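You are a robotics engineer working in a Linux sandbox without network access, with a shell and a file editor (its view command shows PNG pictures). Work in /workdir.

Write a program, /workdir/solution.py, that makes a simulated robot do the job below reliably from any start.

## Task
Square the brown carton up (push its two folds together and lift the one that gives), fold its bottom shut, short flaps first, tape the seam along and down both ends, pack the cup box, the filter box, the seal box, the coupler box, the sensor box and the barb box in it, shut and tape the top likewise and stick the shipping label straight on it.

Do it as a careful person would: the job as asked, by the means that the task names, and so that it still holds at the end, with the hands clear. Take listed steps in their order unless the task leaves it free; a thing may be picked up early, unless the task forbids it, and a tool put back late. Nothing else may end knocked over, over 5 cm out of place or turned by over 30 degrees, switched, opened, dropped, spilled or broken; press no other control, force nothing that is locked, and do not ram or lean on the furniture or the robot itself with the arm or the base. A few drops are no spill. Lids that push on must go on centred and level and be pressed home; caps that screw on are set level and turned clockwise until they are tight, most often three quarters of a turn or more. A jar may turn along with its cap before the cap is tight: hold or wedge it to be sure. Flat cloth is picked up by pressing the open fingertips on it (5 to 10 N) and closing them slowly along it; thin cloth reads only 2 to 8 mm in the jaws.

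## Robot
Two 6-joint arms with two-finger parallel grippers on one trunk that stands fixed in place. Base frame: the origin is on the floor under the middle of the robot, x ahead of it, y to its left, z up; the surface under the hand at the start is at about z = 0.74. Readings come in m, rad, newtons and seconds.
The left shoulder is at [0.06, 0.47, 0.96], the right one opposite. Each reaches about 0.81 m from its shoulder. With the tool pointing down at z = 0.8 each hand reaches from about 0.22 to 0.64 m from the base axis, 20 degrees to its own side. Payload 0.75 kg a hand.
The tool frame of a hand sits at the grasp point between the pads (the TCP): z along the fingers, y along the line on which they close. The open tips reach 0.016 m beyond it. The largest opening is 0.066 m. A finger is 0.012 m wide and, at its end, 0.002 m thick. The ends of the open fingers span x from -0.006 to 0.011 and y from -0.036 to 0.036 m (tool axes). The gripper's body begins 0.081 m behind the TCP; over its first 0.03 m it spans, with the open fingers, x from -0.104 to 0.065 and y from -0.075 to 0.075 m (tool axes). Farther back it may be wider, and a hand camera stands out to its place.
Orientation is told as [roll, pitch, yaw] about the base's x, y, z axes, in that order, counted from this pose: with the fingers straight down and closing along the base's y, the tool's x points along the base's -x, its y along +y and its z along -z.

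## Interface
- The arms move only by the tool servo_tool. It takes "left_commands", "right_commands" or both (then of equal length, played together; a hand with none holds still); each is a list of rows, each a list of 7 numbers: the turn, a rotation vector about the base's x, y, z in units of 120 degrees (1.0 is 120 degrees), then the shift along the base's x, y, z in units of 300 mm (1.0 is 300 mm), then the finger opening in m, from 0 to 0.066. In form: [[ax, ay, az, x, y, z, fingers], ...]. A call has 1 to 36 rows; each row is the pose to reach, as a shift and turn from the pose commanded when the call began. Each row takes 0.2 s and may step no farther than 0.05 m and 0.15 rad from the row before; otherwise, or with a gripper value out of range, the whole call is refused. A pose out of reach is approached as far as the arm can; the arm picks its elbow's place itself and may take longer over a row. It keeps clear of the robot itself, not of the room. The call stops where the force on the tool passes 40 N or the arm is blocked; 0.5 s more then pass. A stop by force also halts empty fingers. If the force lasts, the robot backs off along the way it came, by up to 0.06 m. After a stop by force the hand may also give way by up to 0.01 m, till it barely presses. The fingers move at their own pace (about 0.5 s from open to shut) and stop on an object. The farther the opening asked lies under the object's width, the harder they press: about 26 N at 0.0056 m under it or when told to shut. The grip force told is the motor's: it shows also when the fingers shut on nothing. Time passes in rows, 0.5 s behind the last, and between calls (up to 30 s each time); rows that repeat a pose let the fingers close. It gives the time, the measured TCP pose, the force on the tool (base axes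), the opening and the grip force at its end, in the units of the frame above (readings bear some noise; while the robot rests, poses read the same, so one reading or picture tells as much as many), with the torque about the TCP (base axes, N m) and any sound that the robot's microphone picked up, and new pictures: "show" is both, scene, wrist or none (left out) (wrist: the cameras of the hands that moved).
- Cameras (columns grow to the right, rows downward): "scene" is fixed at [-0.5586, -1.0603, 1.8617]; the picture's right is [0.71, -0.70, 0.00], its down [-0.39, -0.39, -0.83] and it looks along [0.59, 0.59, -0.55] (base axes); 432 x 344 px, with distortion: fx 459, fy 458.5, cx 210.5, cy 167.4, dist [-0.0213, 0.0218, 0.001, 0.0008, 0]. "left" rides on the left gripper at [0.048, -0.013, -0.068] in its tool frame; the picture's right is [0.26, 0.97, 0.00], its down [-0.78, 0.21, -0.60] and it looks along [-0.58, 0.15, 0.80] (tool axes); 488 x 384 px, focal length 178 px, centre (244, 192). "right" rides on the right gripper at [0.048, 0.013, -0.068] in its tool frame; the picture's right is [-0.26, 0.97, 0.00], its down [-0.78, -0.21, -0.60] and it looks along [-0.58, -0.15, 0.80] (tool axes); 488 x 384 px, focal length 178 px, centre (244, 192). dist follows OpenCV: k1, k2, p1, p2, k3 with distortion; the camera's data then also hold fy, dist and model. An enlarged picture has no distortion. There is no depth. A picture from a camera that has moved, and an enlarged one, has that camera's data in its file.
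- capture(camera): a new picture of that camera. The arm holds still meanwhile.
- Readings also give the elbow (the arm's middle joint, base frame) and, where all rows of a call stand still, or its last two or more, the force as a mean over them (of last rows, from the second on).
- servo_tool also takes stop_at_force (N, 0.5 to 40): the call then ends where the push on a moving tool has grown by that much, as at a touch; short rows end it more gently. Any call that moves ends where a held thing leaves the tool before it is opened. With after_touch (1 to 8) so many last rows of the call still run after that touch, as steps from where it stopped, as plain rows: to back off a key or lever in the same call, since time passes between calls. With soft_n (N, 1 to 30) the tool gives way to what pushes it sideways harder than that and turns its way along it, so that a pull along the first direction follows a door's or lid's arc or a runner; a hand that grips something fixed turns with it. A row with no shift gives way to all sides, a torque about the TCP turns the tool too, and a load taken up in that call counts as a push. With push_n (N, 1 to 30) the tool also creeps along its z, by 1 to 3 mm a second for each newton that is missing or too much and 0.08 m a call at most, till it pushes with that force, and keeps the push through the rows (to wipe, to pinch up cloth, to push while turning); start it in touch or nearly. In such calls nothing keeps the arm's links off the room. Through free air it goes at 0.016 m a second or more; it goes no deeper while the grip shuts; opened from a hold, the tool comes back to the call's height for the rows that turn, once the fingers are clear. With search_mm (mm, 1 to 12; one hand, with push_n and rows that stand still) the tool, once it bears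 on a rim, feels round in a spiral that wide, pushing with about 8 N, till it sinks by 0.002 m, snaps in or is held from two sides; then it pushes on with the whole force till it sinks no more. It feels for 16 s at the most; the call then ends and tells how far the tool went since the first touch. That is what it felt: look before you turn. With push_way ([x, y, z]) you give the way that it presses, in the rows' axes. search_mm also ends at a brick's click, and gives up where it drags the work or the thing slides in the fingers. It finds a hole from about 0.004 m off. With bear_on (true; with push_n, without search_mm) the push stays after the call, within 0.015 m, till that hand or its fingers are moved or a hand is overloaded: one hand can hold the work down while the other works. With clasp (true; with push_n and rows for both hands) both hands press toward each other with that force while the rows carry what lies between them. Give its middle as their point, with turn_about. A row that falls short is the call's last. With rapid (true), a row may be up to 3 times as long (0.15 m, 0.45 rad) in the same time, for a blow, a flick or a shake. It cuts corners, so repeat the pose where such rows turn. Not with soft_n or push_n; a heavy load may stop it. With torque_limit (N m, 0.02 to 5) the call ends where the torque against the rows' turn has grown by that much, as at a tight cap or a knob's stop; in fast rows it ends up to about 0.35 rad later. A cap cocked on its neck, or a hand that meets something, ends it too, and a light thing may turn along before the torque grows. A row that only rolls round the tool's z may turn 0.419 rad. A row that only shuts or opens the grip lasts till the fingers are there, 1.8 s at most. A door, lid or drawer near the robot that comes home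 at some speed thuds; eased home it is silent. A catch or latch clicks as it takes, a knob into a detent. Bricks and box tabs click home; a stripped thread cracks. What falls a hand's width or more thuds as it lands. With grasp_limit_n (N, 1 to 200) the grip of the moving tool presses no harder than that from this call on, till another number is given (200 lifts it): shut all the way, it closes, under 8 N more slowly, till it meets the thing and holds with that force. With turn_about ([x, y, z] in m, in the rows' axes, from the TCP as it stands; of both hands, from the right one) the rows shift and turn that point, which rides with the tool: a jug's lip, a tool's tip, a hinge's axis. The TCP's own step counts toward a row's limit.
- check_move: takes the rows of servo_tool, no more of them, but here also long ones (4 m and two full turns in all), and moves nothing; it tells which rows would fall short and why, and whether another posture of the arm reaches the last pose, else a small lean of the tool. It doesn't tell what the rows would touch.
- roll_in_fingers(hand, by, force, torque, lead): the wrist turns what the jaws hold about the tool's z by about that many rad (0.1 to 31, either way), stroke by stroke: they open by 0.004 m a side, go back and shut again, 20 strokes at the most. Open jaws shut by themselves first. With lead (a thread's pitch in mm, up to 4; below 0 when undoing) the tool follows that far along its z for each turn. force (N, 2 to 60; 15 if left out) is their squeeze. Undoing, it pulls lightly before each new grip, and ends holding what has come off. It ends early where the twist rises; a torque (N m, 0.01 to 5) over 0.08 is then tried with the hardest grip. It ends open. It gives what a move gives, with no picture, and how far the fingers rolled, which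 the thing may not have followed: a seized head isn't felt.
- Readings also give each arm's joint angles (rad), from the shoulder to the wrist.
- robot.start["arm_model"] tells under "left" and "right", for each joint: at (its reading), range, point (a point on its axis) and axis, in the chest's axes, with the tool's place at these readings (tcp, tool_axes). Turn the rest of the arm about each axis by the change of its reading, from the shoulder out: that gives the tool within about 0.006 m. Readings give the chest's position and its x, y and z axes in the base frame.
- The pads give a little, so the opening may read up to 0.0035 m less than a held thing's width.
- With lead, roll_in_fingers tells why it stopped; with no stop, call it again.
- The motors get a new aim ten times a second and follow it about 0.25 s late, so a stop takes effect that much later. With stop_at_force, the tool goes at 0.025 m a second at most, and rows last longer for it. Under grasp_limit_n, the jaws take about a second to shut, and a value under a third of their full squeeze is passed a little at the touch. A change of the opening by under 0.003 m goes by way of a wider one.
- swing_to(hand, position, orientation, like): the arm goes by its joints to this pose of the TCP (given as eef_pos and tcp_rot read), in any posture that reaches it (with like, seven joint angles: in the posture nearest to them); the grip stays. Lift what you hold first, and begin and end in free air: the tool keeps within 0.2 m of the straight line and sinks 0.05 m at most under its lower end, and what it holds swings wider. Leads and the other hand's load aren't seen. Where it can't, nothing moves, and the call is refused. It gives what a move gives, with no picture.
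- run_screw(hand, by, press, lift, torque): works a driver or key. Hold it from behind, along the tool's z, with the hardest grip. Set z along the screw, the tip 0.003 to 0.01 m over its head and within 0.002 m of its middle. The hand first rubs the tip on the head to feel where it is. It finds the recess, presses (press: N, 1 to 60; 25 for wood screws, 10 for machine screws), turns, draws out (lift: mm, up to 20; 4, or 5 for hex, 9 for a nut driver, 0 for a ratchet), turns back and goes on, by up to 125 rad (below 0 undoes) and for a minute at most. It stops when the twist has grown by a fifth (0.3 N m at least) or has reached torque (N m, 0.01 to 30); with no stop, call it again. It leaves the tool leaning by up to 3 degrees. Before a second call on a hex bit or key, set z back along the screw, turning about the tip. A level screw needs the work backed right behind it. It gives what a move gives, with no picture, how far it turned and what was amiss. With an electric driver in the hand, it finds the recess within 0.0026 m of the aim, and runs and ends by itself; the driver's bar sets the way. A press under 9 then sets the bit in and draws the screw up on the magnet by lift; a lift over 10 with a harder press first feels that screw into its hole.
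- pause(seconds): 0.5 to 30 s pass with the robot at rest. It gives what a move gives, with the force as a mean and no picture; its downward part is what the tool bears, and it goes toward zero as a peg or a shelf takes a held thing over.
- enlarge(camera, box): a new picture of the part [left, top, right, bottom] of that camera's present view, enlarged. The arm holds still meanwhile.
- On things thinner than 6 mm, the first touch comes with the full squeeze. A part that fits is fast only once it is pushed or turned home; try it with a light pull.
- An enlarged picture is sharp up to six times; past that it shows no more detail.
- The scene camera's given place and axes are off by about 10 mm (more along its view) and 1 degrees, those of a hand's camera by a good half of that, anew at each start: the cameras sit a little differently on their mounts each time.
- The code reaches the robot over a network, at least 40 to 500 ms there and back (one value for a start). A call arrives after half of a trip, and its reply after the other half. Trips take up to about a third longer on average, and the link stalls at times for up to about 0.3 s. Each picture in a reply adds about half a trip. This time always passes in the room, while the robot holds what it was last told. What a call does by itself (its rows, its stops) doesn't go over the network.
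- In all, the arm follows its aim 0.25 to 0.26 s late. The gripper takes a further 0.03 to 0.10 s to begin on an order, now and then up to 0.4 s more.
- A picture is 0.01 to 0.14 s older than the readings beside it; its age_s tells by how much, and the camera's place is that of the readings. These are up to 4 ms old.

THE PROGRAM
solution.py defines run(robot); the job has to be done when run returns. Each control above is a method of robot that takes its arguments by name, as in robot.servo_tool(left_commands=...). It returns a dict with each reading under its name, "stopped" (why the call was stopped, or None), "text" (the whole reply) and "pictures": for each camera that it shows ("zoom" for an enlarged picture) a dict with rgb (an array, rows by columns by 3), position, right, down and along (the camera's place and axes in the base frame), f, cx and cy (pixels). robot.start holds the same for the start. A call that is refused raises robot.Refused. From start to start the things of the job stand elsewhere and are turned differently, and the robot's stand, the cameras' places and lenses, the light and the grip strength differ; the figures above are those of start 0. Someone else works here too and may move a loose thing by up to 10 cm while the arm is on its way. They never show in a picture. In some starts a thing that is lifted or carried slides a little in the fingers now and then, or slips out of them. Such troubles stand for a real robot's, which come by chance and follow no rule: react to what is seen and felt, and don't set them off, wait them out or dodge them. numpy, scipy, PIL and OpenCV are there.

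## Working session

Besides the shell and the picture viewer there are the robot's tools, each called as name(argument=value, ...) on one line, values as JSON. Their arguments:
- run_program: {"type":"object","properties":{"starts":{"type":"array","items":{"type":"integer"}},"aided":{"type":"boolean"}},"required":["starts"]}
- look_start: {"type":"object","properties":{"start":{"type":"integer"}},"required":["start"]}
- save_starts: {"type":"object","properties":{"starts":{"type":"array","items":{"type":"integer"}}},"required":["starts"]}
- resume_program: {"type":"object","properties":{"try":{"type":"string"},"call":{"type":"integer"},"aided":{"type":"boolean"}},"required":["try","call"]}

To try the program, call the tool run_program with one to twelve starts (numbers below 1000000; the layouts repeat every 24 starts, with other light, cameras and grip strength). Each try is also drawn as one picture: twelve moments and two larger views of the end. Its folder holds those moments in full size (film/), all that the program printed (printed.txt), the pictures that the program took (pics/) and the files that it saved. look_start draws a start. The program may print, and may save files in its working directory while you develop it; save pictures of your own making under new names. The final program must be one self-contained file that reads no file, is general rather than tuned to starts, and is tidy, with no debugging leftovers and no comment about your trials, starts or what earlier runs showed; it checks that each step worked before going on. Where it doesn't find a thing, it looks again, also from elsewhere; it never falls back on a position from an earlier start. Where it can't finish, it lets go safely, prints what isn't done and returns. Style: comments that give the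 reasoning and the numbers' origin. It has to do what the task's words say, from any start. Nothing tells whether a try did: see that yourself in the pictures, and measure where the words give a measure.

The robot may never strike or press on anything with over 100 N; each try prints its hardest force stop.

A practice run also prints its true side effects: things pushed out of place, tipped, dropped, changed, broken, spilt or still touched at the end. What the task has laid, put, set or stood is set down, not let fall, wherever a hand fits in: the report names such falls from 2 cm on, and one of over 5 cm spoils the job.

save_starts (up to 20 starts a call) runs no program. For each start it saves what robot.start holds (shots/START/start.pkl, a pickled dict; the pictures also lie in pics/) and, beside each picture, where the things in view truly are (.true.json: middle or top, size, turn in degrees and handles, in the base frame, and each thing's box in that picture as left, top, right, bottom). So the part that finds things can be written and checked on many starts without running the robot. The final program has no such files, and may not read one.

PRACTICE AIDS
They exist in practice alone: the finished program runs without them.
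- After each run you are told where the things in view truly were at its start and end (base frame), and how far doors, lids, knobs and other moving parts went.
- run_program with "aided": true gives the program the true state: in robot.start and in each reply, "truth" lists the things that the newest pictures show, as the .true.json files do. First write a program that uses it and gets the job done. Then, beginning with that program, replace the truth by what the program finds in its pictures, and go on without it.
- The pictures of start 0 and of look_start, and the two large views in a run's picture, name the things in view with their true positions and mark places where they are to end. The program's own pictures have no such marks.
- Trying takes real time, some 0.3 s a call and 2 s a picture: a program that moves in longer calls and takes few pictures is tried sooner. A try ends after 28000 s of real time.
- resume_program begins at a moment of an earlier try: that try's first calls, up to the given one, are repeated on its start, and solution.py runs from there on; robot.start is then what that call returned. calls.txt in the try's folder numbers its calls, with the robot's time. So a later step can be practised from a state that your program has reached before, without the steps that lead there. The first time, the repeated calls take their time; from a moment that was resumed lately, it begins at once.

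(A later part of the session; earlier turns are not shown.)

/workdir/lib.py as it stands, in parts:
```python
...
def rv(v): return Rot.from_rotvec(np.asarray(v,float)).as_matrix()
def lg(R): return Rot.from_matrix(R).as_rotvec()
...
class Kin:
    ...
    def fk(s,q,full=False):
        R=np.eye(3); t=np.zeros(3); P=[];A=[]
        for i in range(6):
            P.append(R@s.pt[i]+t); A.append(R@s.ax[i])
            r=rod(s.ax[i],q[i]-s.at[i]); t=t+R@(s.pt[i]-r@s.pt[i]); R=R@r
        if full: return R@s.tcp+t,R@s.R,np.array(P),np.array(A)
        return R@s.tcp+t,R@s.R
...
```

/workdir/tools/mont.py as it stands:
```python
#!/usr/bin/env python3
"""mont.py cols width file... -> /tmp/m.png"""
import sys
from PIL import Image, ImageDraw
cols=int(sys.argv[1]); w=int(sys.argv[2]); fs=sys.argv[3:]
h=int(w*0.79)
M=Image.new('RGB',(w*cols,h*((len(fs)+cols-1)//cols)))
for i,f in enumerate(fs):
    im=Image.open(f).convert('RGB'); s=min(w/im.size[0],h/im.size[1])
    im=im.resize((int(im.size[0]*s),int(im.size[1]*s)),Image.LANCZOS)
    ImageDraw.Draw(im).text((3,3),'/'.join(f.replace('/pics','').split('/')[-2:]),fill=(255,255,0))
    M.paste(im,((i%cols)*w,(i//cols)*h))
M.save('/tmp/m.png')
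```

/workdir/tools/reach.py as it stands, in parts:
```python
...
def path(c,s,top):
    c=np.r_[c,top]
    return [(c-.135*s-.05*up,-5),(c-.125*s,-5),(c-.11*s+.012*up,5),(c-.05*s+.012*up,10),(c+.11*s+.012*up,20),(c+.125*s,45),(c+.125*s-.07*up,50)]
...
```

View /tmp/m.png

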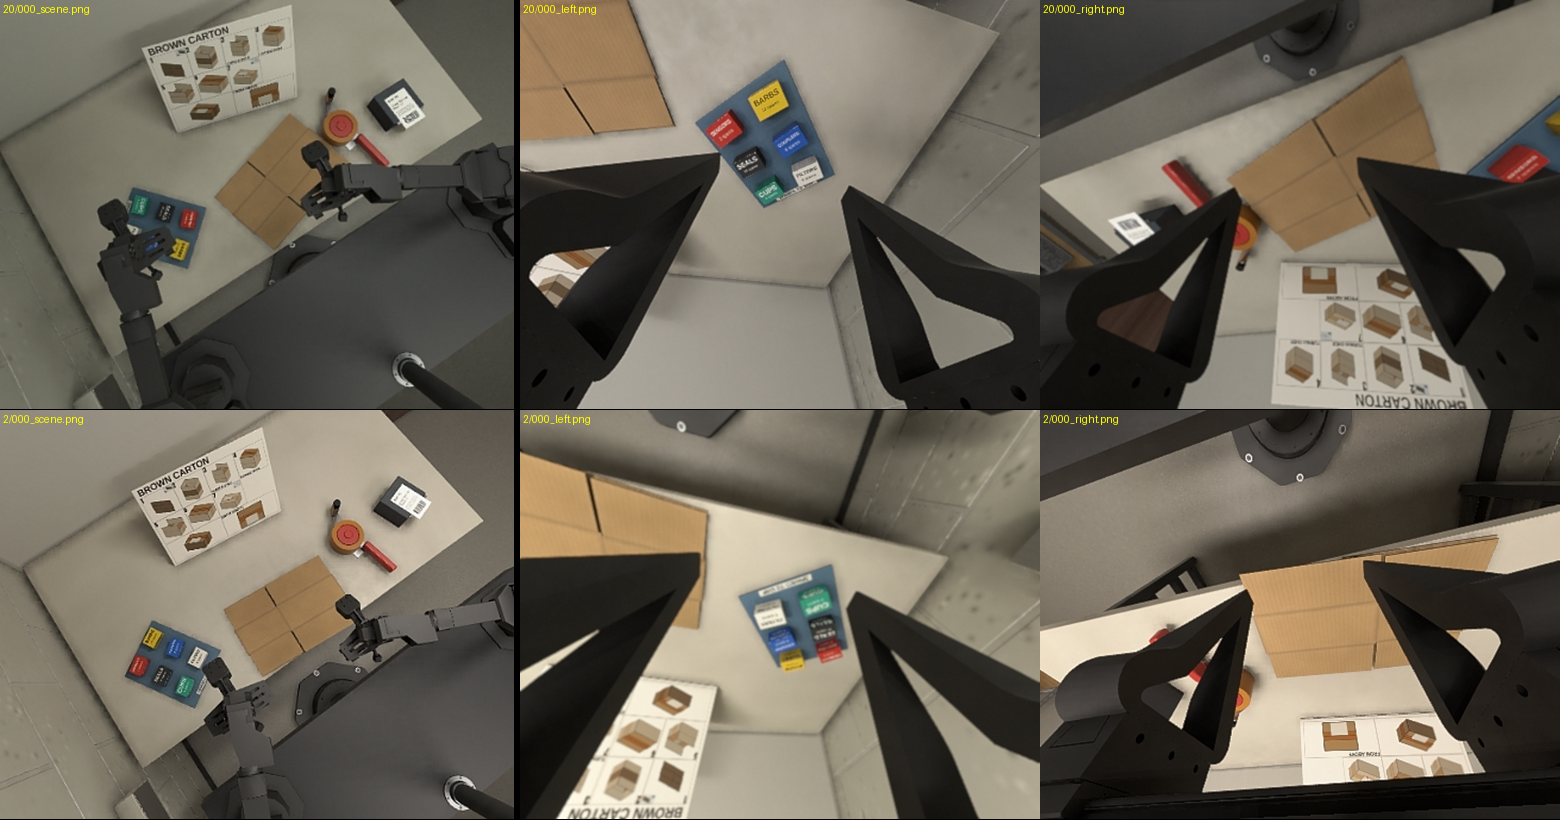

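```bash
cd /workdir; python3 tools/mont.py 6 320 $(for i in $(seq 0 23); do echo shots/$i/pics/000_scene.png; done); python3 - <<'E'
import pickle,numpy as np
np.set_printoptions(precision=2,suppress=True)
for s in range(24):
    d=pickle.load(open('shots/%d/start.pkl'%s,'rb')); p=d['pictures']['scene']
    print(s,np.array(p['position']),np.array(p['along']),round(p['f']),p['rgb'].shape[:2],d['pictures']['left']['f'],d['pictures']['left']['rgb'].shape[:2],np.array(d['chest position']) if 'chest position' in d else '')
print(d.keys(),p.keys(),d['pictures']['left'].keys())
E
cat tools/ba.py tools/fit.py
```

```text
0 [-0.56 -1.06  1.86] [ 0.59  0.59 -0.55] 459 (344, 432) 178.5 (384, 488) [ 0.   -0.    0.96]
1 [-0.03 -0.63  2.01] [ 0.33  0.46 -0.82] 452 (344, 432) 178.5 (384, 488) [-0.    0.    0.96]
2 [0.36 0.29 1.89] [ 0.17 -0.12 -0.98] 294 (344, 432) 178.5 (384, 488) [-0.   -0.    0.96]
3 [-1.03 -1.25  2.04] [ 0.66  0.57 -0.49] 459 (344, 432) 178.5 (384, 488) [ 0.   -0.    0.96]
4 [ 0.32 -0.97  1.78] [ 0.14  0.71 -0.69] 418 (344, 432) 178.5 (384, 488) [-0.   -0.    0.96]
5 [-0.24 -0.79  2.34] [ 0.42  0.4  -0.82] 459 (344, 432) 178.5 (384, 488) [-0.    0.    0.96]
6 [ 0.2  -0.69  1.57] [ 0.24  0.63 -0.74] 290 (344, 432) 178.5 (384, 488) [-0.   -0.    0.96]
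7 [ 0.16 -0.74  1.41] [ 0.28  0.77 -0.58] 354 (344, 432) 178.5 (384, 488) [0.   0.   0.96]
8 [-0.05  0.69  1.53] [ 0.51 -0.5  -0.7 ] 447 (344, 432) 178.5 (384, 488) [-0.    0.    0.96]
9 [0.1  0.6  1.66] [ 0.35 -0.46 -0.82] 432 (344, 432) 178.5 (384, 488) [-0.    0.    0.96]
10 [ 0.07 -0.69  1.52] [ 0.31  0.68 -0.66] 342 (344, 432) 178.5 (384, 488) [ 0.   -0.    0.96]
11 [-0.49 -0.7   2.22] [ 0.52  0.44 -0.73] 459 (344, 432) 178.5 (384, 488) [-0.   -0.    0.96]
12 [ 0.1  -0.79  1.53] [ 0.28  0.69 -0.67] 323 (344, 432) 178.5 (384, 488) [ 0.   -0.    0.96]
13 [ 0.21 -0.78  1.57] [ 0.28  0.63 -0.72] 310 (344, 432) 178.5 (384, 488) [ 0.   -0.    0.96]
14 [-0.24 -1.04  2.11] [ 0.42  0.6  -0.68] 459 (344, 432) 178.5 (384, 488) [0.   0.   0.96]
15 [0.26 0.54 1.73] [ 0.17 -0.44 -0.88] 314 (344, 432) 178.5 (384, 488) [0.   0.   0.96]
16 [-0.2  -0.71  1.87] [ 0.47  0.52 -0.71] 459 (344, 432) 178.5 (384, 488) [ 0.   -0.    0.96]
17 [-0.81 -1.4   2.16] [ 0.55  0.62 -0.56] 459 (344, 432) 178.5 (384, 488) [-0.    0.    0.96]
18 [ 0.29 -0.62  1.65] [ 0.11  0.58 -0.81] 270 (344, 432) 178.5 (384, 488) [-0.    0.    0.96]
19 [0.13 0.52 1.73] [ 0.41 -0.36 -0.84] 408 (344, 432) 178.5 (384, 488) [-0.    0.    0.96]
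20 [0.3  0.19 1.85] [ 0.13 -0.08 -0.99] 295 (344, 432) 178.5 (384, 488) [0.   0.   0.96]
21 [-0.11  0.41  1.62] [ 0.49 -0.36 -0.79] 387 (344, 432) 178.5 (384, 488) [-0.    0.    0.96]
22 [0.06 0.29 2.21] [ 0.29 -0.13 -0.95] 459 (344, 432) 178.5 (384, 488) [-0.    0.    0.96]
23 [ 0.28 -0.73  1.57] [ 0.24  0.63 -0.74] 324 (344, 432) 178.5 (384, 488) [-0.    0.    0.96]
dict_keys(['stopped', 'text', 't', 'left_eef_pos', 'left_tcp_rot', 'left_contact_force', 'left_wrist_torque', 'left_finger_gap', 'left_grasp_force', 'left_joint angles', 'left_elbow', 'right_eef_pos', 'right_tcp_rot', 'right_contact_force', 'right_wrist_torque', 'right_finger_gap', 'right_grasp_force', 'right_joint angles', 'right_elbow', 'chest position', 'chest axes', 'pictures', 'arm_model']) dict_keys(['position', 'right', 'down', 'along', 'f', 'cx', 'cy', 'fy', 'dist', 'model', 'age_s', 'rgb']) dict_keys(['position', 'right', 'down', 'along', 'f', 'cx', 'cy', 'age_s', 'rgb'])
import sys; sys.path.insert(0,'/workdir')
from lib import *
import cv2, scipy.sparse as sp
from scipy.sparse.linalg import spsolve
run=sys.argv[1]
L=pickle.load(open(run+'/log.pkl','rb'))
V=[]
for tag,r,c in L:
    for cam,p in r.get('pictures',{}).items():
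        if cam=='scene': continue
        h=cam if cam in H else 'scene'
        Rc=np.c_[p['right'],p['down'],p['along']]; U,_,W=np.linalg.svd(Rc)
        V.append(dict(h=h,im=p['rgb'],c=p['position'],R=U@W,f=p['f'],cx=p['cx'],cy=p['cy'],r={k:v for k,v in r.items() if k!='pictures'}))
sift=cv2.SIFT_create(1500,contrastThreshold=0.02,enable_precise_upscale=True)
for v in V:
    g=cv2.cvtColor(v['im'],cv2.COLOR_RGB2GRAY)
    m=cv2.morphologyEx((g<35).astype(np.uint8),cv2.MORPH_OPEN,np.ones((7,7),np.uint8)); m=cv2.dilate(m,np.ones((9,9),np.uint8))
    k,d=sift.detectAndCompute(g,(1-m)*255)
    d=np.sqrt(d/d.sum(1,keepdims=True))
    v['uv']=np.array([a.pt for a in k])+0.5; v['d']=d
    v['n']=np.c_[(v['uv'][:,0]-v['cx'])/v['f'],(v['uv'][:,1]-v['cy'])/v['f'],np.ones(len(k))]
    w=v['n']@v['R'].T; v['w']=w/np.linalg.norm(w,axis=1,keepdims=True)
par={}
def find(a):
    while par.setdefault(a,a)!=a: par[a]=par[par[a]]; a=par[a]
    return a
for i,a in enumerate(V):
    for j,b in enumerate(V[:i]):
        S=a['d']@b['d'].T; o=np.argsort(-S,1)[:,:2]; ar=np.arange(len(S))
        d1=np.sqrt(np.maximum(2-2*S[ar,o[:,0]],0)); d2=np.sqrt(2-2*S[ar,o[:,1]])
        ok=(d1<0.8*d2)&(S.argmax(0)[o[:,0]]==ar); I=ar[ok]; K=o[ok,0]
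        t=unit(a['c']-b['c']+1e-9); n=np.cross(t,a['w'][I]); e=np.abs((n*b['w'][K]).sum(1))
        ok=e<0.15; I=I[ok];K=K[ok]
        if len(I)<12 or (a['h']==b['h']=='scene'): continue
        E,m=cv2.findEssentialMat(a['n'][I,:2],b['n'][K,:2],np.eye(3),cv2.RANSAC,0.999,1/178)
        if m is None or m.sum()<10: continue
        for x,y in zip(I[m[:,0]>0],K[m[:,0]>0]): par[find((i,x))]=find((j,y))
tr={}
for a in list(par): tr.setdefault(find(a),[]).append(a)
tr=[t for t in tr.values() if len(t)>=3 and len({a for a,_ in t})==len(t)]
X=[];O=[]
for t in tr:
    A=np.zeros((3,3));B=np.zeros(3)
    for i,k in t:
        M=np.eye(3)-np.outer(V[i]['w'][k],V[i]['w'][k]); A+=M;B+=M@V[i]['c']
    if np.linalg.eigvalsh(A)[0]<0.02: continue
    x=np.linalg.solve(A,B)
    if min(unit(x-V[i]['c'])@V[i]['w'][k] for i,k in t)<0.98: continue
    for i,k in t: O.append((i,len(X),*V[i]['n'][k,:2],V[i]['f']))
    X.append(x)
X=np.array(X);O=np.array(O); vi=O[:,0].astype(int); pi=O[:,1].astype(int)
s0=[i for i,v in enumerate(V) if v['h']=='scene']
for i in s0: vi[vi==i]=s0[0]
C=np.array([v['c'] for v in V]); R=np.array([v['R'] for v in V]); n=len(V)
def sk(v): 
    z=0*v[:,0]; return np.stack([np.stack([z,-v[:,2],v[:,1]],1),np.stack([v[:,2],z,-v[:,0]],1),np.stack([-v[:,1],v[:,0],z],1)],1)
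for it in range(40):
    d=X[pi]-C[vi]; y=np.einsum('nji,nj->ni',R[vi],d); f=O[:,4]
    e=(y[:,:2]/y[:,2:]-O[:,2:4])*f[:,None]
    Jy=np.zeros((len(e),2,3)); Jy[:,0,0]=Jy[:,1,1]=1/y[:,2]; Jy[:,:,2]=-y[:,:2]/y[:,2:]**2; Jy*=f[:,None,None]
    JX=Jy@R[vi].transpose(0,2,1); Jr=JX@sk(d)
    s=max(0.6,20*0.8**it); w=1/np.sqrt(1+(e**2).sum(1)/s**2)/0.4
    Jall=np.concatenate([-JX,Jr,JX],2)*w[:,None,None]
    col=np.c_[6*vi[:,None]+np.arange(6),6*n+3*pi[:,None]+np.arange(3)]
    Jm=sp.csr_matrix((Jall.ravel(),(np.repeat(np.arange(2*len(e)),9),np.repeat(col[:,None],2,1).ravel())),shape=(2*len(e),6*n+3*len(X)))
    pw=np.r_[np.tile([1/0.02]*3+[1/0.07]*3,n),np.ones(3*len(X))*3]**2
    pe=np.r_[np.concatenate([np.r_[C[i]-V[i]['c'],lg(R[i]@V[i]['R'].T)] for i in range(n)]),np.zeros(3*len(X))]
    dx=-spsolve((Jm.T@Jm+sp.diags(pw)).tocsc(),Jm.T@(e*w[:,None]).ravel()+pw*pe)
    for i in range(n): C[i]+=dx[6*i:6*i+3]; R[i]=rv(dx[6*i+3:6*i+6])@R[i]
    X+=dx[6*n:].reshape(-1,3)
er=np.linalg.norm(e,axis=1); print('pts',len(X),'obs',len(O),'med err',np.median(er))
for i,v in enumerate(V):
    v['C']=C[i];v['Rt']=R[i];v['cnt']=int(((vi==i)&(er<1.5)).sum())
    for k in ('d','uv','n','w'): del v[k]
pickle.dump((V,X),open(run+'/ba.pkl','wb'))
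if len(sys.argv)>2:
  for h in ('scene',)+H:
    for i,v in enumerate(V):
        if v['h']==h and v['cnt']: print(h,v['cnt'],((C[i]-v['c'])*1e3).round(1),np.degrees(lg(R[i]@v['R'].T)).round(2))
import sys; sys.path.insert(0,'/workdir')
from lib import *
from scipy.optimize import least_squares
for run in sys.argv[1:]:
    V,X=pickle.load(open(run+'/ba.pkl','rb'))
    am=V[0]['r']['arm_model']; K={h:Kin(am[h],np.array([0,0,.96])) for h in H}
    D=[v for v in V if v['h'] in H and v['cnt']>=40]
    for v in D:
        h=v['h']; v['q']=np.array(v['r'][h+'_joint angles'])[J]; p,R,P,A=K[h].fk(v['q'],True); v['fk']=(p,R,P,A)
        v['ct']=R.T@(v['c']-p); v['Rc']=R.T@v['R']
    def res(x,mode,out=False):
        o=[]
        for v in D:
            h=v['h']; y=x[7:19] if h=='left' else x[19:31]
            p,R=K[h].fk(v['q']+y[:6]*(mode>0))
            c=p+R@(y[6:9]+rv(y[9:12])@v['ct']); Rc=R@rv(y[9:12])@v['Rc']
            m=np.array([.4,0,.9]); C=m+x[:3]+(1+x[6])*rv(x[3:6])@(v['C']-m); Rt=rv(x[3:6])@v['Rt']
            o.append(np.r_[(C-c)*1e3,np.degrees(lg(Rt@Rc.T))*5])
        if out: return np.array(o)
        return np.r_[np.ravel(o),x[7:13]/0.02,x[19:25]/0.02]
    for mode in (0,1):
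        s=least_squares(res,np.zeros(31),args=(mode,),loss='soft_l1'); o=res(s.x,mode,True); x=s.x
        print(run,mode,'rms mm',o[:,:3].std(0).round(2),'deg',(o[:,3:].std(0)/5).round(2),'glob',(x[:3]*1e3).round(1),np.degrees(x[3:6]).round(2),x[6].round(4))
        for y in (x[7:19],x[19:31]): print('   dq',np.degrees(y[:6]).round(2),'t',(y[6:9]*1e3).round(1),'r',np.degrees(y[9:]).round(2))
    if run==sys.argv[1]:
      for v,e in zip(D,o):
        if v['cnt']>75: print(v['h'],v['cnt'],v['q'].round(2),e[:3].round(1),(e[3:]/5).round(2),'tool',(v['fk'][1].T@e[3:]/5).round(2))
```

View /tmp/m.png

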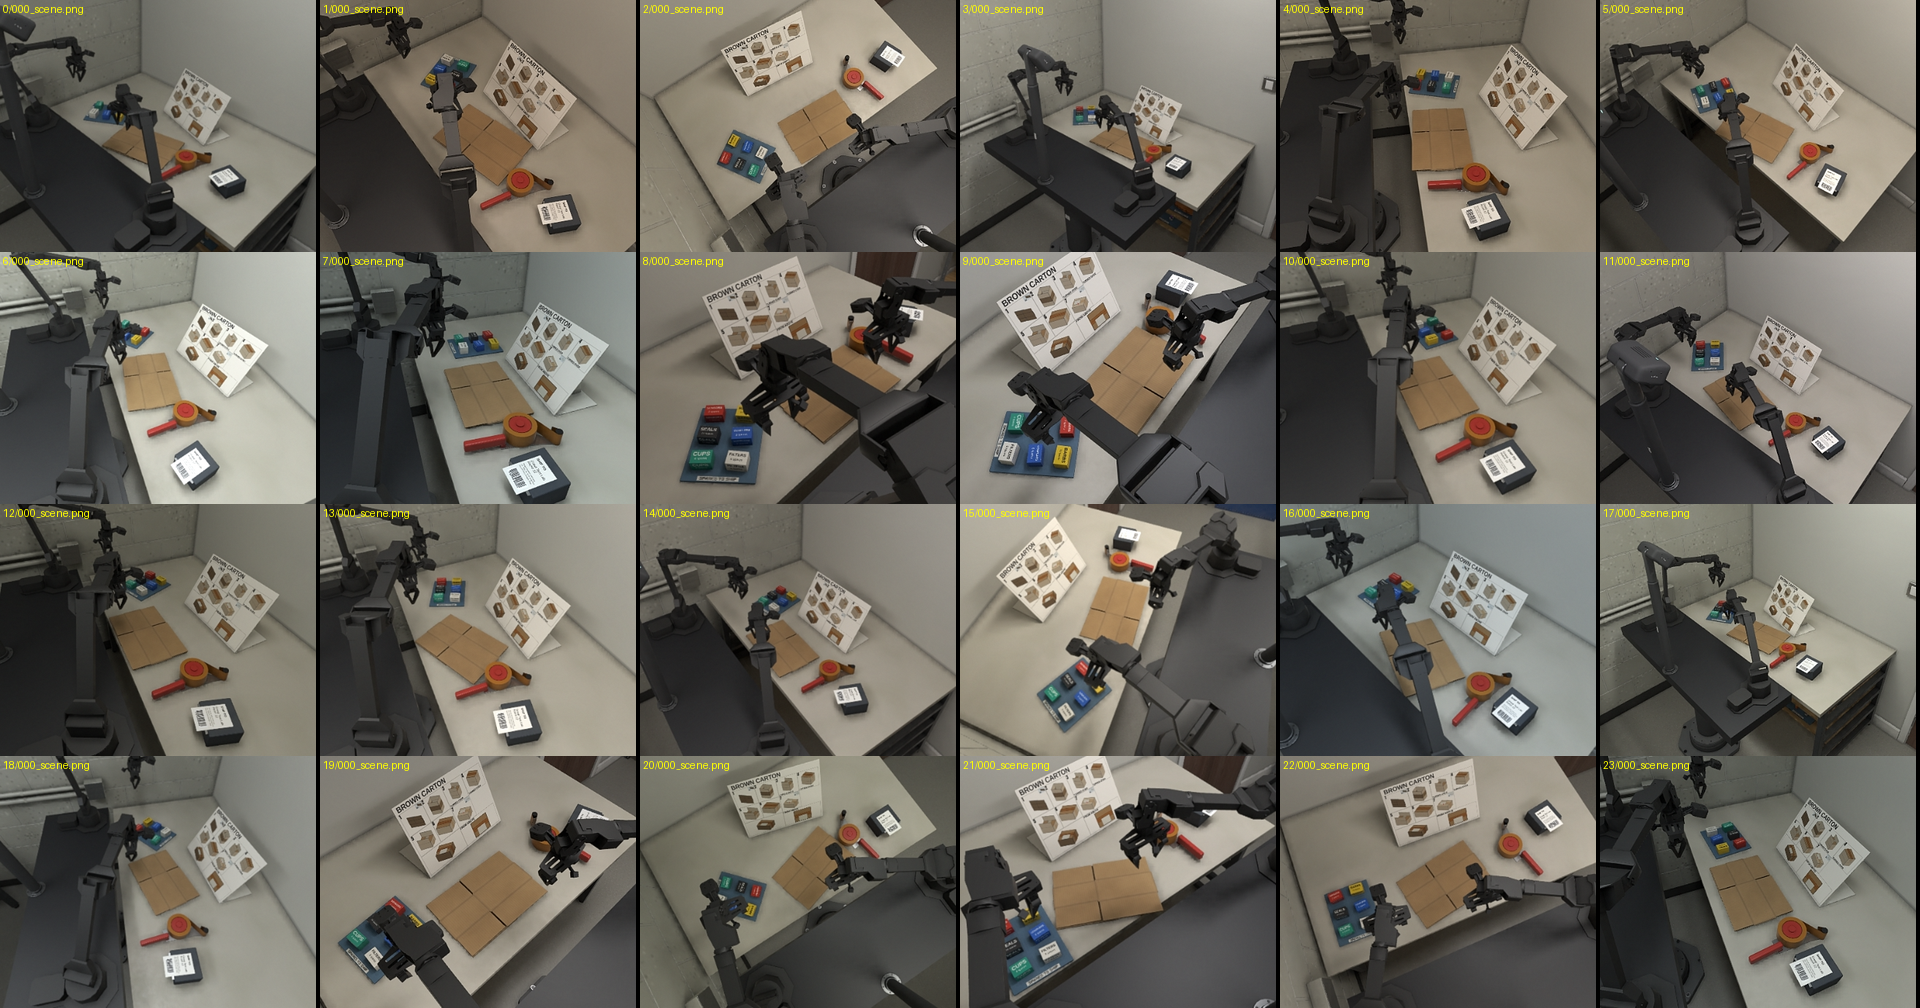

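```bash
cd /workdir; cat > tools/fit2.py <<'E'
import sys; sys.path.insert(0,'/workdir')
from lib import *
from scipy.optimize import least_squares
def grav(K,q):
    p,R,P,A=K.fk(q,True); w=p-0.2*R[:,2]; g=np.array([0,0,-9.81])
    ms=[(1,0.79,P[1]+0.68*(P[2]-P[1])),(2,0.73,P[2]+0.6*(w-P[2])),(5,0.7,w+0.09*R[:,2]-0.005*R[:,0])]
    return np.array([sum(A[j]@np.cross(c-P[j],m*g) for i,m,c in ms if i>=j) for j in range(6)])
for run in sys.argv[1:]:
    V,X=pickle.load(open(run+'/ba.pkl','rb'))
    am=V[0]['r']['arm_model']; K={h:Kin(am[h],np.array([0,0,.96])) for h in H}
    last={}
    for v in V:
        h=v['h']
        if h in H:
            v['q']=np.array(v['r'][h+'_joint angles'])[J]; v['dir']=np.sign(v['q']-last.get(h,v['q'])); last[h]=v['q']
    D=[v for v in V if v['h'] in H and v['cnt']>=40]
    for v in D:
        h=v['h']; p,R,P,A=K[h].fk(v['q'],True); v['G']=grav(K[h],v['q'])
        v['ct']=R.T@(v['c']-p); v['Rc']=R.T@v['R']
    print(len(D),'G std',np.std([v['G'] for v in D],0).round(2))
    def res(x,mode,out=False):
        o=[]
        for v in D:
            h=v['h']; y=x[7:19] if h=='left' else x[19:31]
            ex={0:0*v['G'],1:v['G'],2:np.tanh(v['G']/.05),3:v['dir'],4:v['q'],5:np.sin(v['q'])}[mode]
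            p,R=K[h].fk(v['q']+y[:6]+ex*(x[31:37] if h=='left' else x[37:43]))
            c=p+R@(y[6:9]+v['ct']); Rc=R@rv(y[9:12])@v['Rc']
            m=np.array([.4,0,.9]); C=m+x[:3]+(1+x[6])*rv(x[3:6])@(v['C']-m); Rt=rv(x[3:6])@v['Rt']
            o.append(np.r_[(C-c)*1e3,np.degrees(lg(Rt@Rc.T))*5])
        if out: return np.array(o)
        return np.r_[np.ravel(o),x[7:13]/0.03,x[19:25]/0.03,x[16:19]/.01,x[28:31]/.01,x[31:]/.03]
    for mode in range(6):
        s=least_squares(res,np.zeros(43),args=(mode,),loss='soft_l1'); o=res(s.x,mode,True); x=s.x
        print(run,mode,'cost %.1f'%s.cost,'rms mm',o[:,:3].std(0).round(2),'deg',(o[:,3:].std(0)/5).round(2),'ex',(x[31:]*1e3).round(1))
        if mode==0:
          for y in (x[7:19],x[19:31]): print('   dq',np.degrees(y[:6]).round(2),'t',(y[6:9]*1e3).round(1),'r',np.degrees(y[9:]).round(2))
E
python3 tools/fit2.py runs/006_start19 runs/006_start20; python3 -c "
import pickle
d=pickle.load(open('shots/3/start.pkl','rb')); print(d['arm_model']); print(d['text'])
d=pickle.load(open('shots/4/start.pkl','rb')); print(d['arm_model']['left'],d['chest position'])"
```

```text
35 G std [0.   1.61 0.17 0.14 0.15 0.01]
runs/006_start19 0 cost 73.3 rms mm [0.65 0.81 2.27] deg [0.09 0.23 0.07] ex [0. 0. 0. 0. 0. 0. 0. 0. 0. 0. 0. 0.]
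   dq [-1.3   0.1   0.38  2.21  0.19 -0.21] t [-2.4 -4.2  5.8] r [0.05 0.09 0.03]
   dq [ 1.66  0.2   0.57 -3.1  -3.28  0.36] t [-1.7 -2.1 -1. ] r [-0.1  -0.49  0.04]
runs/006_start19 1 cost 72.2 rms mm [0.66 0.79 2.22] deg [0.1  0.23 0.07] ex [-0.   0.1  5.7  5.1 -3.3  2.  -0.   0.   1.6 -4.5 -4.3  2.7]
runs/006_start19 2 cost 72.4 rms mm [0.65 0.8  2.26] deg [0.1  0.22 0.06] ex [-0.   0.2  3.   0.2  0.   4.4 -0.   1.8  3.5 -0.8 -0.9  7.7]
runs/006_start19 3 cost 71.4 rms mm [0.62 0.79 2.26] deg [0.09 0.23 0.06] ex [ 0.4  0.1  1.4 -0.4  1.4 -0.1  0.4 -0.3 -0.3  0.3 -0.7  0.2]
runs/006_start19 4 cost 70.6 rms mm [0.59 0.76 2.26] deg [0.1  0.23 0.06] ex [ 5.  -0.3 -1.5 -4.4 -0.8 -1.4  2.  -1.1 -3.3  2.4 -1.6 -0.1]
runs/006_start19 5 cost 70.6 rms mm [0.6  0.77 2.29] deg [0.1  0.22 0.07] ex [ 6.3  1.2 -1.2 -4.8 -6.  -2.1  3.6  1.9  3.3  2.5 -2.4  0.1]
35 G std [0.   1.49 0.17 0.14 0.15 0.01]
runs/006_start20 0 cost 44.8 rms mm [0.7  0.8  1.08] deg [0.1  0.13 0.07] ex [0. 0. 0. 0. 0. 0. 0. 0. 0. 0. 0. 0.]
   dq [ 1.66  0.66 -0.65 -1.73 -1.74 -1.93] t [ 1.3 -1.7 -0.2] r [0.16 0.23 0.15]
   dq [-2.11 -0.24  0.7   3.33  2.3   3.04] t [ 4.   3.  -4.4] r [ 0.16 -0.2   0.17]
runs/006_start20 1 cost 44.1 rms mm [0.7  0.79 1.08] deg [0.09 0.13 0.07] ex [-0.   0.1 -1.3  4.   2.8  1.8 -0.   0.3 -1.2  5.5  3.4  2.2]
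runs/006_start20 2 cost 44.4 rms mm [0.7  0.79 1.08] deg [0.09 0.13 0.07] ex [-0.   5.9 -5.8  0.4  0.3  2.3  0.  -2.   5.9  0.6  0.2  2.5]
runs/006_start20 3 cost 44.1 rms mm [0.68 0.8  1.07] deg [0.09 0.14 0.07] ex [-0.   0.1 -0.4 -0.3 -0.6 -0.4 -0.  -0.6 -0.7  0.   0.4  0.1]
runs/006_start20 4 cost 43.4 rms mm [0.71 0.77 1.07] deg [0.08 0.13 0.07] ex [-2.7 -0.8 -0.5 -0.9 -0.3  0.3  1.1 -1.8 -4.7 -3.  -1.8 -0.1]
runs/006_start20 5 cost 43.7 rms mm [0.71 0.79 1.06] deg [0.09 0.13 0.07] ex [-2.9 -0.4 -3.9 -1.   0.6  0.2  1.4  1.3 -4.2 -3.  -2.8 -0.2]
{'left': {'at': [0.26948, -0.32638, 0.0, 1.88845, 0.00122, 1.5975, 0.26704], 'range': [[-3.05433, 3.05433], [-1.81514, 1.22173], [0.0, 0.0], [0.03491, 3.10669], [-3.05433, 3.05433], [-1.8326, 2.19911], [-3.05433, 3.05433]], 'point': [[0.06, 0.47, -0.048], [0.06, 0.47, 0.0], [0.06, 0.47, 0.0], [0.0216, 0.4806, 0.3033], [0.2144, 0.4274, 0.305], [0.3108, 0.4007, 0.3059], [0.309, 0.4011, 0.2012]], 'axis': [[0.0, 0.0, -1.0], [0.2662, 0.9639, 0.0], [0.0, 0.0, 0.0], [0.2662, 0.9639, 0.0], [-0.9639, 0.2662, -0.0088], [0.2662, 0.9639, -0.0012], [0.0175, -0.0036, 0.9998]], 'slides': [False, False, False, False, False, False, False], 'tcp': [0.3074, 0.4015, 0.1062], 'tool_axes': [[-0.9999, 0.0015, 0.0167], [0.0016, 1.0, 0.0036], [-0.0167, 0.0036, -0.9999]]}, 'right': {'at': [1.13289, 0.699, 0.0, 0.88837, 0.00157, 1.5776, 1.12556], 'range': [[-3.05433, 3.05433], [-1.81514, 1.22173], [0.0, 0.0], [0.03491, 3.10669], [-3.05433, 3.05433], [-1.8326, 2.19911], [-3.05433, 3.05433]], 'point': [[0.06, -0.47, -0.0481], [0.06, -0.47, 0.0], [0.06, -0.47, 0.0], [0.1612, -0.2539, 0.1913], [0.246, -0.0728, 0.188], [0.2884, 0.0177, 0.1864], [0.2872, 0.0156, 0.0817]], 'axis': [[0.0, 0.0, 1.0], [-0.9056, 0.4241, 0.0], [0.0, 0.0, 0.0], [-0.9056, 0.4241, 0.0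], [0.424, 0.9055, -0.0166], [-0.9056, 0.4241, 0.0016], [-0.0113, -0.0204, -0.9997]], 'slides': [False, False, False, False, False, False, False], 'tcp': [0.2862, 0.0137, -0.0133], 'tool_axes': [[-0.9999, -0.0065, 0.0106], [-0.0067, 0.9998, -0.0204], [-0.0105, -0.0204, -0.9997]]}}
t: 0.0
left_eef_pos: [0.3071, 0.4017, 1.0661]
left_tcp_rot: [0.004, 0.017, -0.002]
left_contact_force: [0.3, -0.6, 0.3]
left_wrist_torque: [0.01, 0.01, -0.01]
left_finger_gap: 0.0663
left_grasp_force: 0.1
left_joint angles: [0.269, -0.326, 0.0, 1.888, 0.002, 1.597, 0.267]
left_elbow: [0.0198, 0.4812, 1.2637]
right_eef_pos: [0.2862, 0.0137, 0.9465]
right_tcp_rot: [-0.021, 0.01, 0.007]
right_contact_force: [0.6, 0.2, 0.0]
right_wrist_torque: [-0.02, -0.03, -0.02]
right_finger_gap: 0.0658
right_grasp_force: 0.1
right_joint angles: [1.133, 0.698, 0.0, 0.888, 0.002, 1.578, 1.126]
right_elbow: [0.1644, -0.2546, 1.1504]
chest position: [0.0001, -0.0, 0.96]
chest axes: [[1.0, 0.0004, 0.0], [-0.0004, 1.0, 0.0], [0.0, 0.0, 1.0]]
{'at': [0.3906, -0.12654, 0.0, 1.71304, -0.00262, 1.57394, 0.38729], 'range': [[-3.05433, 3.05433], [-1.81514, 1.22173], [0.0, 0.0], [0.03491, 3.10669], [-3.05433, 3.05433], [-1.8326, 2.19911], [-3.05433, 3.05433]], 'point': [[0.06, 0.47, -0.048], [0.06, 0.47, 0.0], [0.06, 0.47, 0.0], [0.0796, 0.4619, 0.3051], [0.2645, 0.3858, 0.302], [0.357, 0.3477, 0.3004], [0.3553, 0.3487, 0.1957]], 'axis': [[0.0, 0.0, -1.0], [0.3808, 0.9246, 0.0], [0.0, 0.0, 0.0], [0.3808, 0.9246, 0.0], [-0.9245, 0.3808, 0.0157], [0.3809, 0.9246, 0.0027], [0.0163, -0.0096, 0.9998]], 'slides': [False, False, False, False, False, False, False], 'tcp': [0.3538, 0.3496, 0.1007], 'tool_axes': [[-0.9999, 0.0026, 0.0156], [0.0028, 1.0, 0.0096], [-0.0155, 0.0096, -0.9998]]} [-0.0, -0.0, 0.9602]
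```

```bash
cd /workdir; mkdir -p src
cat > src/00_head.py <<'E'
"""Squares up, tapes, packs, shuts and labels a carton with two soft-jointed arms.

Lengths are in m and forces in N. Angles are in degrees, but for joint angles (rad).
"""
from collections import namedtuple

import cv2
import numpy as np
from scipy.spatial.transform import Rotation

# ---------------------------------------------------------------- geometry

EX, EY, UP = np.eye(3)
ZERO = np.zeros(3)
DOWN = np.diag([-1.0, 1.0, -1.0])  # tool axes with the fingers straight down
TABLE = 0.74
ramp = np.interp
norm = np.linalg.norm


def cos(angle):
    return np.cos(np.radians(angle))


def sin(angle):
    return np.sin(np.radians(angle))


def unit(v):
    return np.asarray(v, float) / norm(v, axis=-1, keepdims=True)


def heading(v):
    return np.degrees(np.arctan2(v[1], v[0]))


def spin(axis, rad):
    """Rotation matrix about the coordinate axis with this index."""
    i, j = (axis + 1) % 3, (axis + 2) % 3
    R = np.eye(3)
    R[i, i] = R[j, j] = np.cos(rad)
    R[j, i] = np.sin(rad)
    R[i, j] = -R[j, i]
    return R


def yawed(angle):
    return spin(2, np.radians(angle))


def turned(axis, angle):
    return Rotation.from_rotvec(unit(axis) * np.radians(angle)).as_matrix()


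def rotvec(R):
    return Rotation.from_matrix(R).as_rotvec()


def axes(z, x=None, y=None):
    """Tool axes with the fingers along z, and x (or y) as near to the given way as can be."""
    z = unit(z)
    x = unit(np.cross(np.cross(z, x) if y is None else y, z))
    return np.column_stack([x, np.cross(z, x), z])


class Mishap(Exception):
    """A step did not have its effect."""


E
cat > src/10_arm.py <<'E'
# ---------------------------------------------------------------- arms

# Link lengths and joint ranges from robot.start["arm_model"], without its rigid third joint.
# The upper arm is cranked by CRANK; the elbow is kept a little short of straight.
UPPER_ARM, FOREARM, HAND, CRANK = 0.3059, 0.3001, 0.1997, 0.1974
TIPS = 0.016  # from the TCP to the ends of the fingers
LOWEST = np.array([-3.0, -1.75, 0.34, -2.98, -1.76, -2.96])
HIGHEST = np.array([3.0, 1.2, 3.05, 2.98, 2.12, 2.96])
WIDE = 0.066

# How each joint comes to rest off its command, fitted to joint readings: sag per N m of the
# arm's own weight, give per N m of outer load, and a dead band from friction that grows with load.
SAG = np.array([0, 2.8, 3.4, 15, 10, 15]) * 1e-3
GIVE = np.array([15, 5.5, 5.5, 15, 10, 45]) * 1e-3
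FRICTION = np.array([4.9, 3.5, 4.5, 2.5, 2.5, 5]) * 1e-3
FRICTION_PER_NM = np.array([0, 1.1, 1, 1, 1, 0]) * 1e-3

# Outermost points of the hand, in tool axes from the fingertips: tips, rail, mounts and wrist.
HULL = np.array([[0, .036, 0], [0, -.036, 0], [.03, .075, -.097], [.03, -.075, -.097],
                 [-.03, .075, -.097], [-.03, -.075, -.097], [-.105, 0, -.112], [.068, 0, -.09],
                 [.05, 0, -.216], [-.05, 0, -.216], [0, .05, -.216], [0, -.05, -.216]])

# What a hand is to do: the middle of its fingertips, its axes, its opening, the force it exerts.
Pose = namedtuple('Pose', 'p R gap push', defaults=[ZERO])
# The same with joint angles in place of p and R.
Posture = namedtuple('Posture', 'q gap push', defaults=[ZERO])


def shifted(pose, by, **changes):
    return pose._replace(p=pose.p + by, **changes)


def backed(pose, by, **changes):
    """The pose drawn back along the fingers, and pushing no more."""
    return shifted(pose, -by * pose.R[:, 2], push=ZERO, **changes)


def between(a, b, t):
    R = Rotation.from_rotvec(t * rotvec(b.R @ a.R.T)).as_matrix() @ a.R
    return Pose(a.p + t * (b.p - a.p), R, a.gap + t * (b.gap - a.gap), a.push + t * (b.push - a.push))


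class Arm:
    """Kinematics and state of one arm. Joint angles are true ones: reading plus offset."""

    def __init__(self, name):
        self.name = name
        self.side = 1 if name == 'left' else -1
        self.shoulder = np.array([0.06, 0.47 * self.side, 0.96])
        self.offset = np.zeros(6)      # of the joints' zeros
        self.mount = np.zeros(6)       # shift and turn of the camera from its given place
        self.point = ZERO              # where the hand or its tool touches, from the fingertips
        self.load = (0.0, ZERO)        # weight and middle of what it holds
        self.hull = HULL
        self.slack = np.zeros(6)       # the side of its dead band on which each joint rests
        self.posture = self.pose = self.command = None
        self.reading = self.gap = self.squeeze = None

    def chain(self, q):
        """Fingertips, tool axes, and a point on and the direction of each joint's axis."""
        mirror = -self.side
        waist = spin(2, mirror * q[0])
        elbow = self.shoulder + UPPER_ARM * waist @ spin(1, q[1] + CRANK)[:, 2]
        fore = waist @ spin(1, q[1] + q[2] - np.pi / 2) @ spin(0, mirror * q[3])
        wrist = elbow + FOREARM * fore[:, 0]
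        R = fore @ spin(1, q[4] + np.pi / 2) @ spin(2, mirror * q[5])
        points = np.array([self.shoulder, self.shoulder, elbow, wrist, wrist, wrist])
        ways = np.array([mirror * UP, waist[:, 1], waist[:, 1],
                         mirror * fore[:, 0], fore[:, 1], mirror * R[:, 2]])
        return wrist + (HAND + TIPS) * R[:, 2], R, points, ways

    def now(self):
        """Where the hand has truly got to."""
        return Pose(*self.chain(self.reading + self.offset)[:2], self.gap)

    def solve(self, pose, bend=1):
        """Joint angles for a pose, with the wrist bent this way (1 or -1)."""
        mirror = -self.side
        w = pose.p - (HAND + TIPS) * pose.R[:, 2] - self.shoulder
        reach = min(norm(w), UPPER_ARM + FOREARM - 0.002)
        waist = np.arctan2(w[1], w[0])
        lean = np.arctan2(norm(w[:2]), w[2]) - np.arccos(
            (UPPER_ARM ** 2 + reach ** 2 - FOREARM ** 2) / (2 * UPPER_ARM * reach))
        elbow = np.arccos((reach ** 2 - UPPER_ARM ** 2 - FOREARM ** 2) / (2 * UPPER_ARM * FOREARM))
        W = (spin(2, waist) @ spin(1, lean + elbow - np.pi / 2)).T @ pose.R @ spin(1, -np.pi / 2)
        q = [mirror * waist, lean - CRANK, elbow + CRANK,
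             mirror * np.arctan2(bend * W[1, 0], -bend * W[2, 0]),
             bend * np.arccos(np.clip(W[0, 0], -1, 1)),
             mirror * np.arctan2(bend * W[0, 1], bend * W[0, 2])]
        return self.follow(pose, np.clip(q, LOWEST, HIGHEST))

    def follow(self, pose, last):
        """Joint angles for a pose, near the last ones.

        The point that touches counts most (1 mm as much as 3 degrees), so at the end of the reach
        the tool leans instead of falling short. A weak pull toward the last angles keeps a nearly
        straight wrist from whirling round.
        """
        q, goal = last.copy(), pose.p + pose.R @ self.point
        for _ in range(30):
            p, R, points, ways = self.chain(q)
            p = p + R @ self.point
            error = np.r_[goal - p, 0.02 * rotvec(pose.R @ R.T), 0.0015 * (last - q)]
            slope = np.vstack([np.cross(ways, p - points).T, 0.02 * ways.T, 0.0015 * np.eye(6)])
            step = np.linalg.lstsq(slope, error, rcond=None)[0]
            free = ~((q <= LOWEST) & (step < 0) | (q >= HIGHEST) & (step > 0))
            if not free.all():
                step = np.linalg.lstsq(slope * free, error, rcond=None)[0]
            q = np.clip(q + step / max(1, abs(step).max() / 0.2), LOWEST, HIGHEST)
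            if abs(step).max() < 2e-3:
                break
        return q

    def rehearse(self, poses, bend):
        """The first joint angles for a run of poses, and how badly the arm would follow the run."""
        first = q = self.solve(poses[0], bend)
        worst = 0.0
        for a, b in zip(poses[:1] + poses, poses):
            parts = 1 + int(max(norm(b.p - a.p) / 0.05, norm(rotvec(b.R @ a.R.T)) / 0.25))
            for i in range(parts):
                pose = between(a, b, (i + 1) / parts)
                q = self.follow(pose, q)
                p, R = self.chain(q)[:2]
                worst = max(worst, norm(p - pose.p) * 10 + norm(rotvec(R @ pose.R.T))
                            + 0.1 * max(0, 0.3 - abs(q[4])))
        return first, worst + 0.002 * abs(first - self.posture.q).sum()

    def entry(self, poses):
        """The posture from which a run of poses is followed best."""
        q, _ = min((self.rehearse(poses, bend) for bend in (1, -1)), key=lambda trial: trial[1])
        return Posture(q, poses[0].gap)

    def raised(self, q, floor):
        """The posture leaned back at the shoulder till the whole hand is above this height."""
        q = q.copy()
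        for _ in range(20):
            p, R = self.chain(q)[:2]
            missing = floor - p[2] - (self.hull @ R[2]).min()
            if missing < 0.001:
                break
            q[1] -= missing / 0.7
        return q

    def aim(self, posture, moved):
        """The TCP pose to command so that the soft joints come to rest in this posture."""
        p, R, points, ways = self.chain(posture.q)
        shoulder, _, elbow, wrist = points[:4]

        def torque(at, force):
            return np.cross(ways, at - points) @ force

        # Weights of the upper arm, the forearm and the hand, on the joints that bear them.
        own = (torque(shoulder + 0.68 * (elbow - shoulder), -7.75 * UP) * [1, 1, 0, 0, 0, 0]
               + torque(elbow + 0.6 * (wrist - elbow), -7.16 * UP) * [1, 1, 1, 0, 0, 0]
               + torque(wrist + R @ [-0.005, 0, 0.09], -6.87 * UP))
        outer = torque(p + R @ self.point, posture.push) + torque(p + R @ self.load[1], self.load[0] * UP)
        self.slack = np.clip(self.slack + moved / 0.002, -1, 1)
        lead = GIVE * outer - SAG * own + self.slack * (FRICTION + FRICTION_PER_NM * abs(own - outer))
        p, R = self.chain(posture.q - self.offset + lead)[:2]
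        return p - TIPS * R[:, 2], R

    def adopt(self, posture):
        self.posture = posture
        self.pose = Pose(*self.chain(posture.q)[:2], posture.gap, posture.push)


class Rig:
    """Moves the two arms, singly or in step."""

    def __init__(self, robot):
        self.robot = robot
        self.arms = self.left, self.right = Arm('left'), Arm('right')
        self.heard = ''
        self.note(robot.start)
        for arm in self.arms:
            arm.adopt(Posture(arm.reading, WIDE))

    def note(self, reply):
        for arm in self.arms:
            arm.reading = np.delete(reply[arm.name + '_joint angles'], 2)
            arm.gap = reply[arm.name + '_finger_gap']
            arm.squeeze = reply[arm.name + '_grasp_force']
        self.heard += ''.join(line for line in reply['text'].splitlines() if 'heard' in line)
        return reply

    def anchor(self, arm):
        """Rows count from the commanded pose, which no reading tells; a swing makes it known."""
        arm.command = p, R = arm.aim(arm.posture, 0.0)
        self.note(self.robot.swing_to(
            hand=arm.name, position=p.tolist(),
            orientation=Rotation.from_matrix(R @ DOWN).as_euler('xyz').tolist(),
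            like=np.insert(arm.posture.q - arm.offset, 2, 0).tolist()))

    def play(self, tracks, rest=0):
        """Plays equally long lists of postures, with more in between where they lie far apart."""
        rows = {arm: [] for arm in tracks}
        for goals in zip(*tracks.values()):
            parts = 1
            for arm, goal in zip(tracks, goals):
                (p0, R0), (p1, R1) = arm.chain(arm.posture.q)[:2], arm.chain(goal.q)[:2]
                parts = max(parts, int(np.ceil(max(
                    norm(p1 - p0) / 0.034 + norm(goal.push - arm.posture.push) / 3,
                    norm(rotvec(R1 @ R0.T)) / 0.115, abs(goal.q - arm.posture.q).max() / 0.14))))
            for arm, goal in zip(tracks, goals):
                last = arm.posture
                for i in range(parts):
                    posture = Posture(*(a + (b - a) * (i + 1) / parts for a, b in zip(last, goal)))
                    rows[arm].append((*arm.aim(posture, (goal.q - last.q) / parts), posture.gap))
                arm.adopt(goal)
        for track in rows.values():
            track += track[-1:] * rest
        for first in range(0, len(track), 36):
            self.send({arm: track[first:first + 36] for arm, track in rows.items()})

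    def send(self, rows):
        commands = {}
        for arm, track in rows.items():
            p0, R0 = arm.command
            commands[arm.name + '_commands'] = [
                np.r_[rotvec(R @ R0.T) / np.radians(120), (p - p0) / 0.3, np.clip(gap, 0, WIDE)].tolist()
                for p, R, gap in track]
            arm.command = track[-1][:2]
        stopped = self.note(self.robot.servo_tool(**commands))['stopped']
        if stopped:
            for arm in rows:
                arm.adopt(Posture(arm.reading + arm.offset, arm.posture.gap))
                arm.command = arm.aim(arm.posture, 0.0)
            raise Mishap('a move was stopped: %s' % stopped)

    def move(self, paths, step=0.03, rest=0):
        """Moves hands in straight lines through their poses, by at most step in a row."""
        paths = {arm: [arm.pose] + ([path] if isinstance(path, Pose) else list(path))
                 for arm, path in paths.items()}
        tracks = {arm: [arm.posture] for arm in paths}
        for k in range(1, max(map(len, paths.values()))):
            legs = {arm: (path + path[-1:] * k)[k - 1:k + 1] for arm, path in paths.items()}
            parts = 1 + int(max(max(norm(b.p - a.p), 0.12 * norm(rotvec(b.R @ a.R.T)))
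                                for a, b in legs.values()) / step)
            for arm, (a, b) in legs.items():
                for i in range(parts):
                    pose = between(a, b, (i + 1) / parts)
                    tracks[arm].append(Posture(arm.follow(pose, tracks[arm][-1].q), pose.gap, pose.push))
        self.play({arm: track[1:] for arm, track in tracks.items()}, rest)
        for arm, path in paths.items():
            arm.pose = path[-1]

    def grip(self, arms, gap):
        self.move({arm: arm.pose._replace(gap=gap) for arm in arms}, rest=3)

    def travel(self, goals, floor):
        """Takes arms to postures by their joints, keeping the hands above a height on the way."""
        parts = 1 + int(max(abs(goal.q - arm.posture.q).max() for arm, goal in goals.items()) / 0.13)
        tracks = {}
        for arm, goal in goals.items():
            way = [arm.raised(q, floor) for q in np.linspace(arm.posture.q, goal.q, parts + 1)]
            tracks[arm] = [Posture(way[0], arm.posture.gap)] + [Posture(q, goal.gap) for q in way[1:]] + [goal]
        self.play(tracks)


E
cat > /tmp/t.py <<'E'
exec(open('/workdir/src/00_head.py').read()+open('/workdir/src/10_arm.py').read())
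import pickle,time
np.set_printoptions(precision=4,suppress=True)
for s in (0,3,7):
  d=pickle.load(open('/workdir/shots/%d/start.pkl'%s,'rb'))
  for h in ('left','right'):
    a=Arm(h); m=d['arm_model'][h]; q=np.delete(m['at'],2); p,R,P,A=a.chain(q)
    print(p-TIPS*R[:,2]-[0,0,.96]-m['tcp'],abs(R.T-m['tool_axes']).max().round(4),abs(A-np.delete(m['axis'],2,0)).max().round(4))
V,X=pickle.load(open('/workdir/runs/006_start20/ba.pkl','rb'))
e=[]
for v in V:
    h=v['h']
    if h=='scene': continue
    a=Arm(h); q=np.delete(v['r'][h+'_joint angles'],2); p,R=a.chain(q)[:2]
    e.append(np.r_[p-TIPS*R[:,2]-v['r'][h+'_eef_pos'],a.solve(Pose(p,R,0),np.sign(q[4]))-q,R.T@(v['c']-p)*[1,a.side,1]])
    if len(e) in(1,2): print(h,R.T@v['R'],v['f'],v['cx'],v['cy'])
print(np.mean(e,0),np.std(e,0))
t=time.time()
for i in range(100): a.follow(Pose(p+.02,R,0),q)
print(time.time()-t)
E
python3 /tmp/t.py
```

```text
[ 0.0005 -0.0001  0.0001] 0.0009 0.0
[ 0.0001  0.0004 -0.0003] 0.0008 0.0001
[ 0.0004 -0.0002  0.0001] 0.001 0.0002
[ 0.0001  0.0003 -0.0003] 0.0009 0.0001
[ 0.0004 -0.0001  0.    ] 0.0007 0.0001
[ 0.0001  0.0004 -0.0003] 0.0009 0.0001
right [[-0.2568 -0.7743 -0.5784]
 [ 0.9665 -0.2059 -0.1534]
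 [-0.0003 -0.5984  0.8012]] 178.5 244.0 192.0
left [[ 0.2557 -0.7753 -0.5775]
 [ 0.9668  0.2055  0.1522]
 [ 0.0007 -0.5972  0.8021]] 178.5 244.0 192.0
[ 0.0005  0.      0.     -0.     -0.0001  0.0002 -0.     -0.0002 -0.
  0.0479 -0.0128 -0.0842] [0.0002 0.0004 0.0003 0.     0.0009 0.0011 0.     0.0013 0.     0.0005
 0.0007 0.0003]
0.06731247901916504
```

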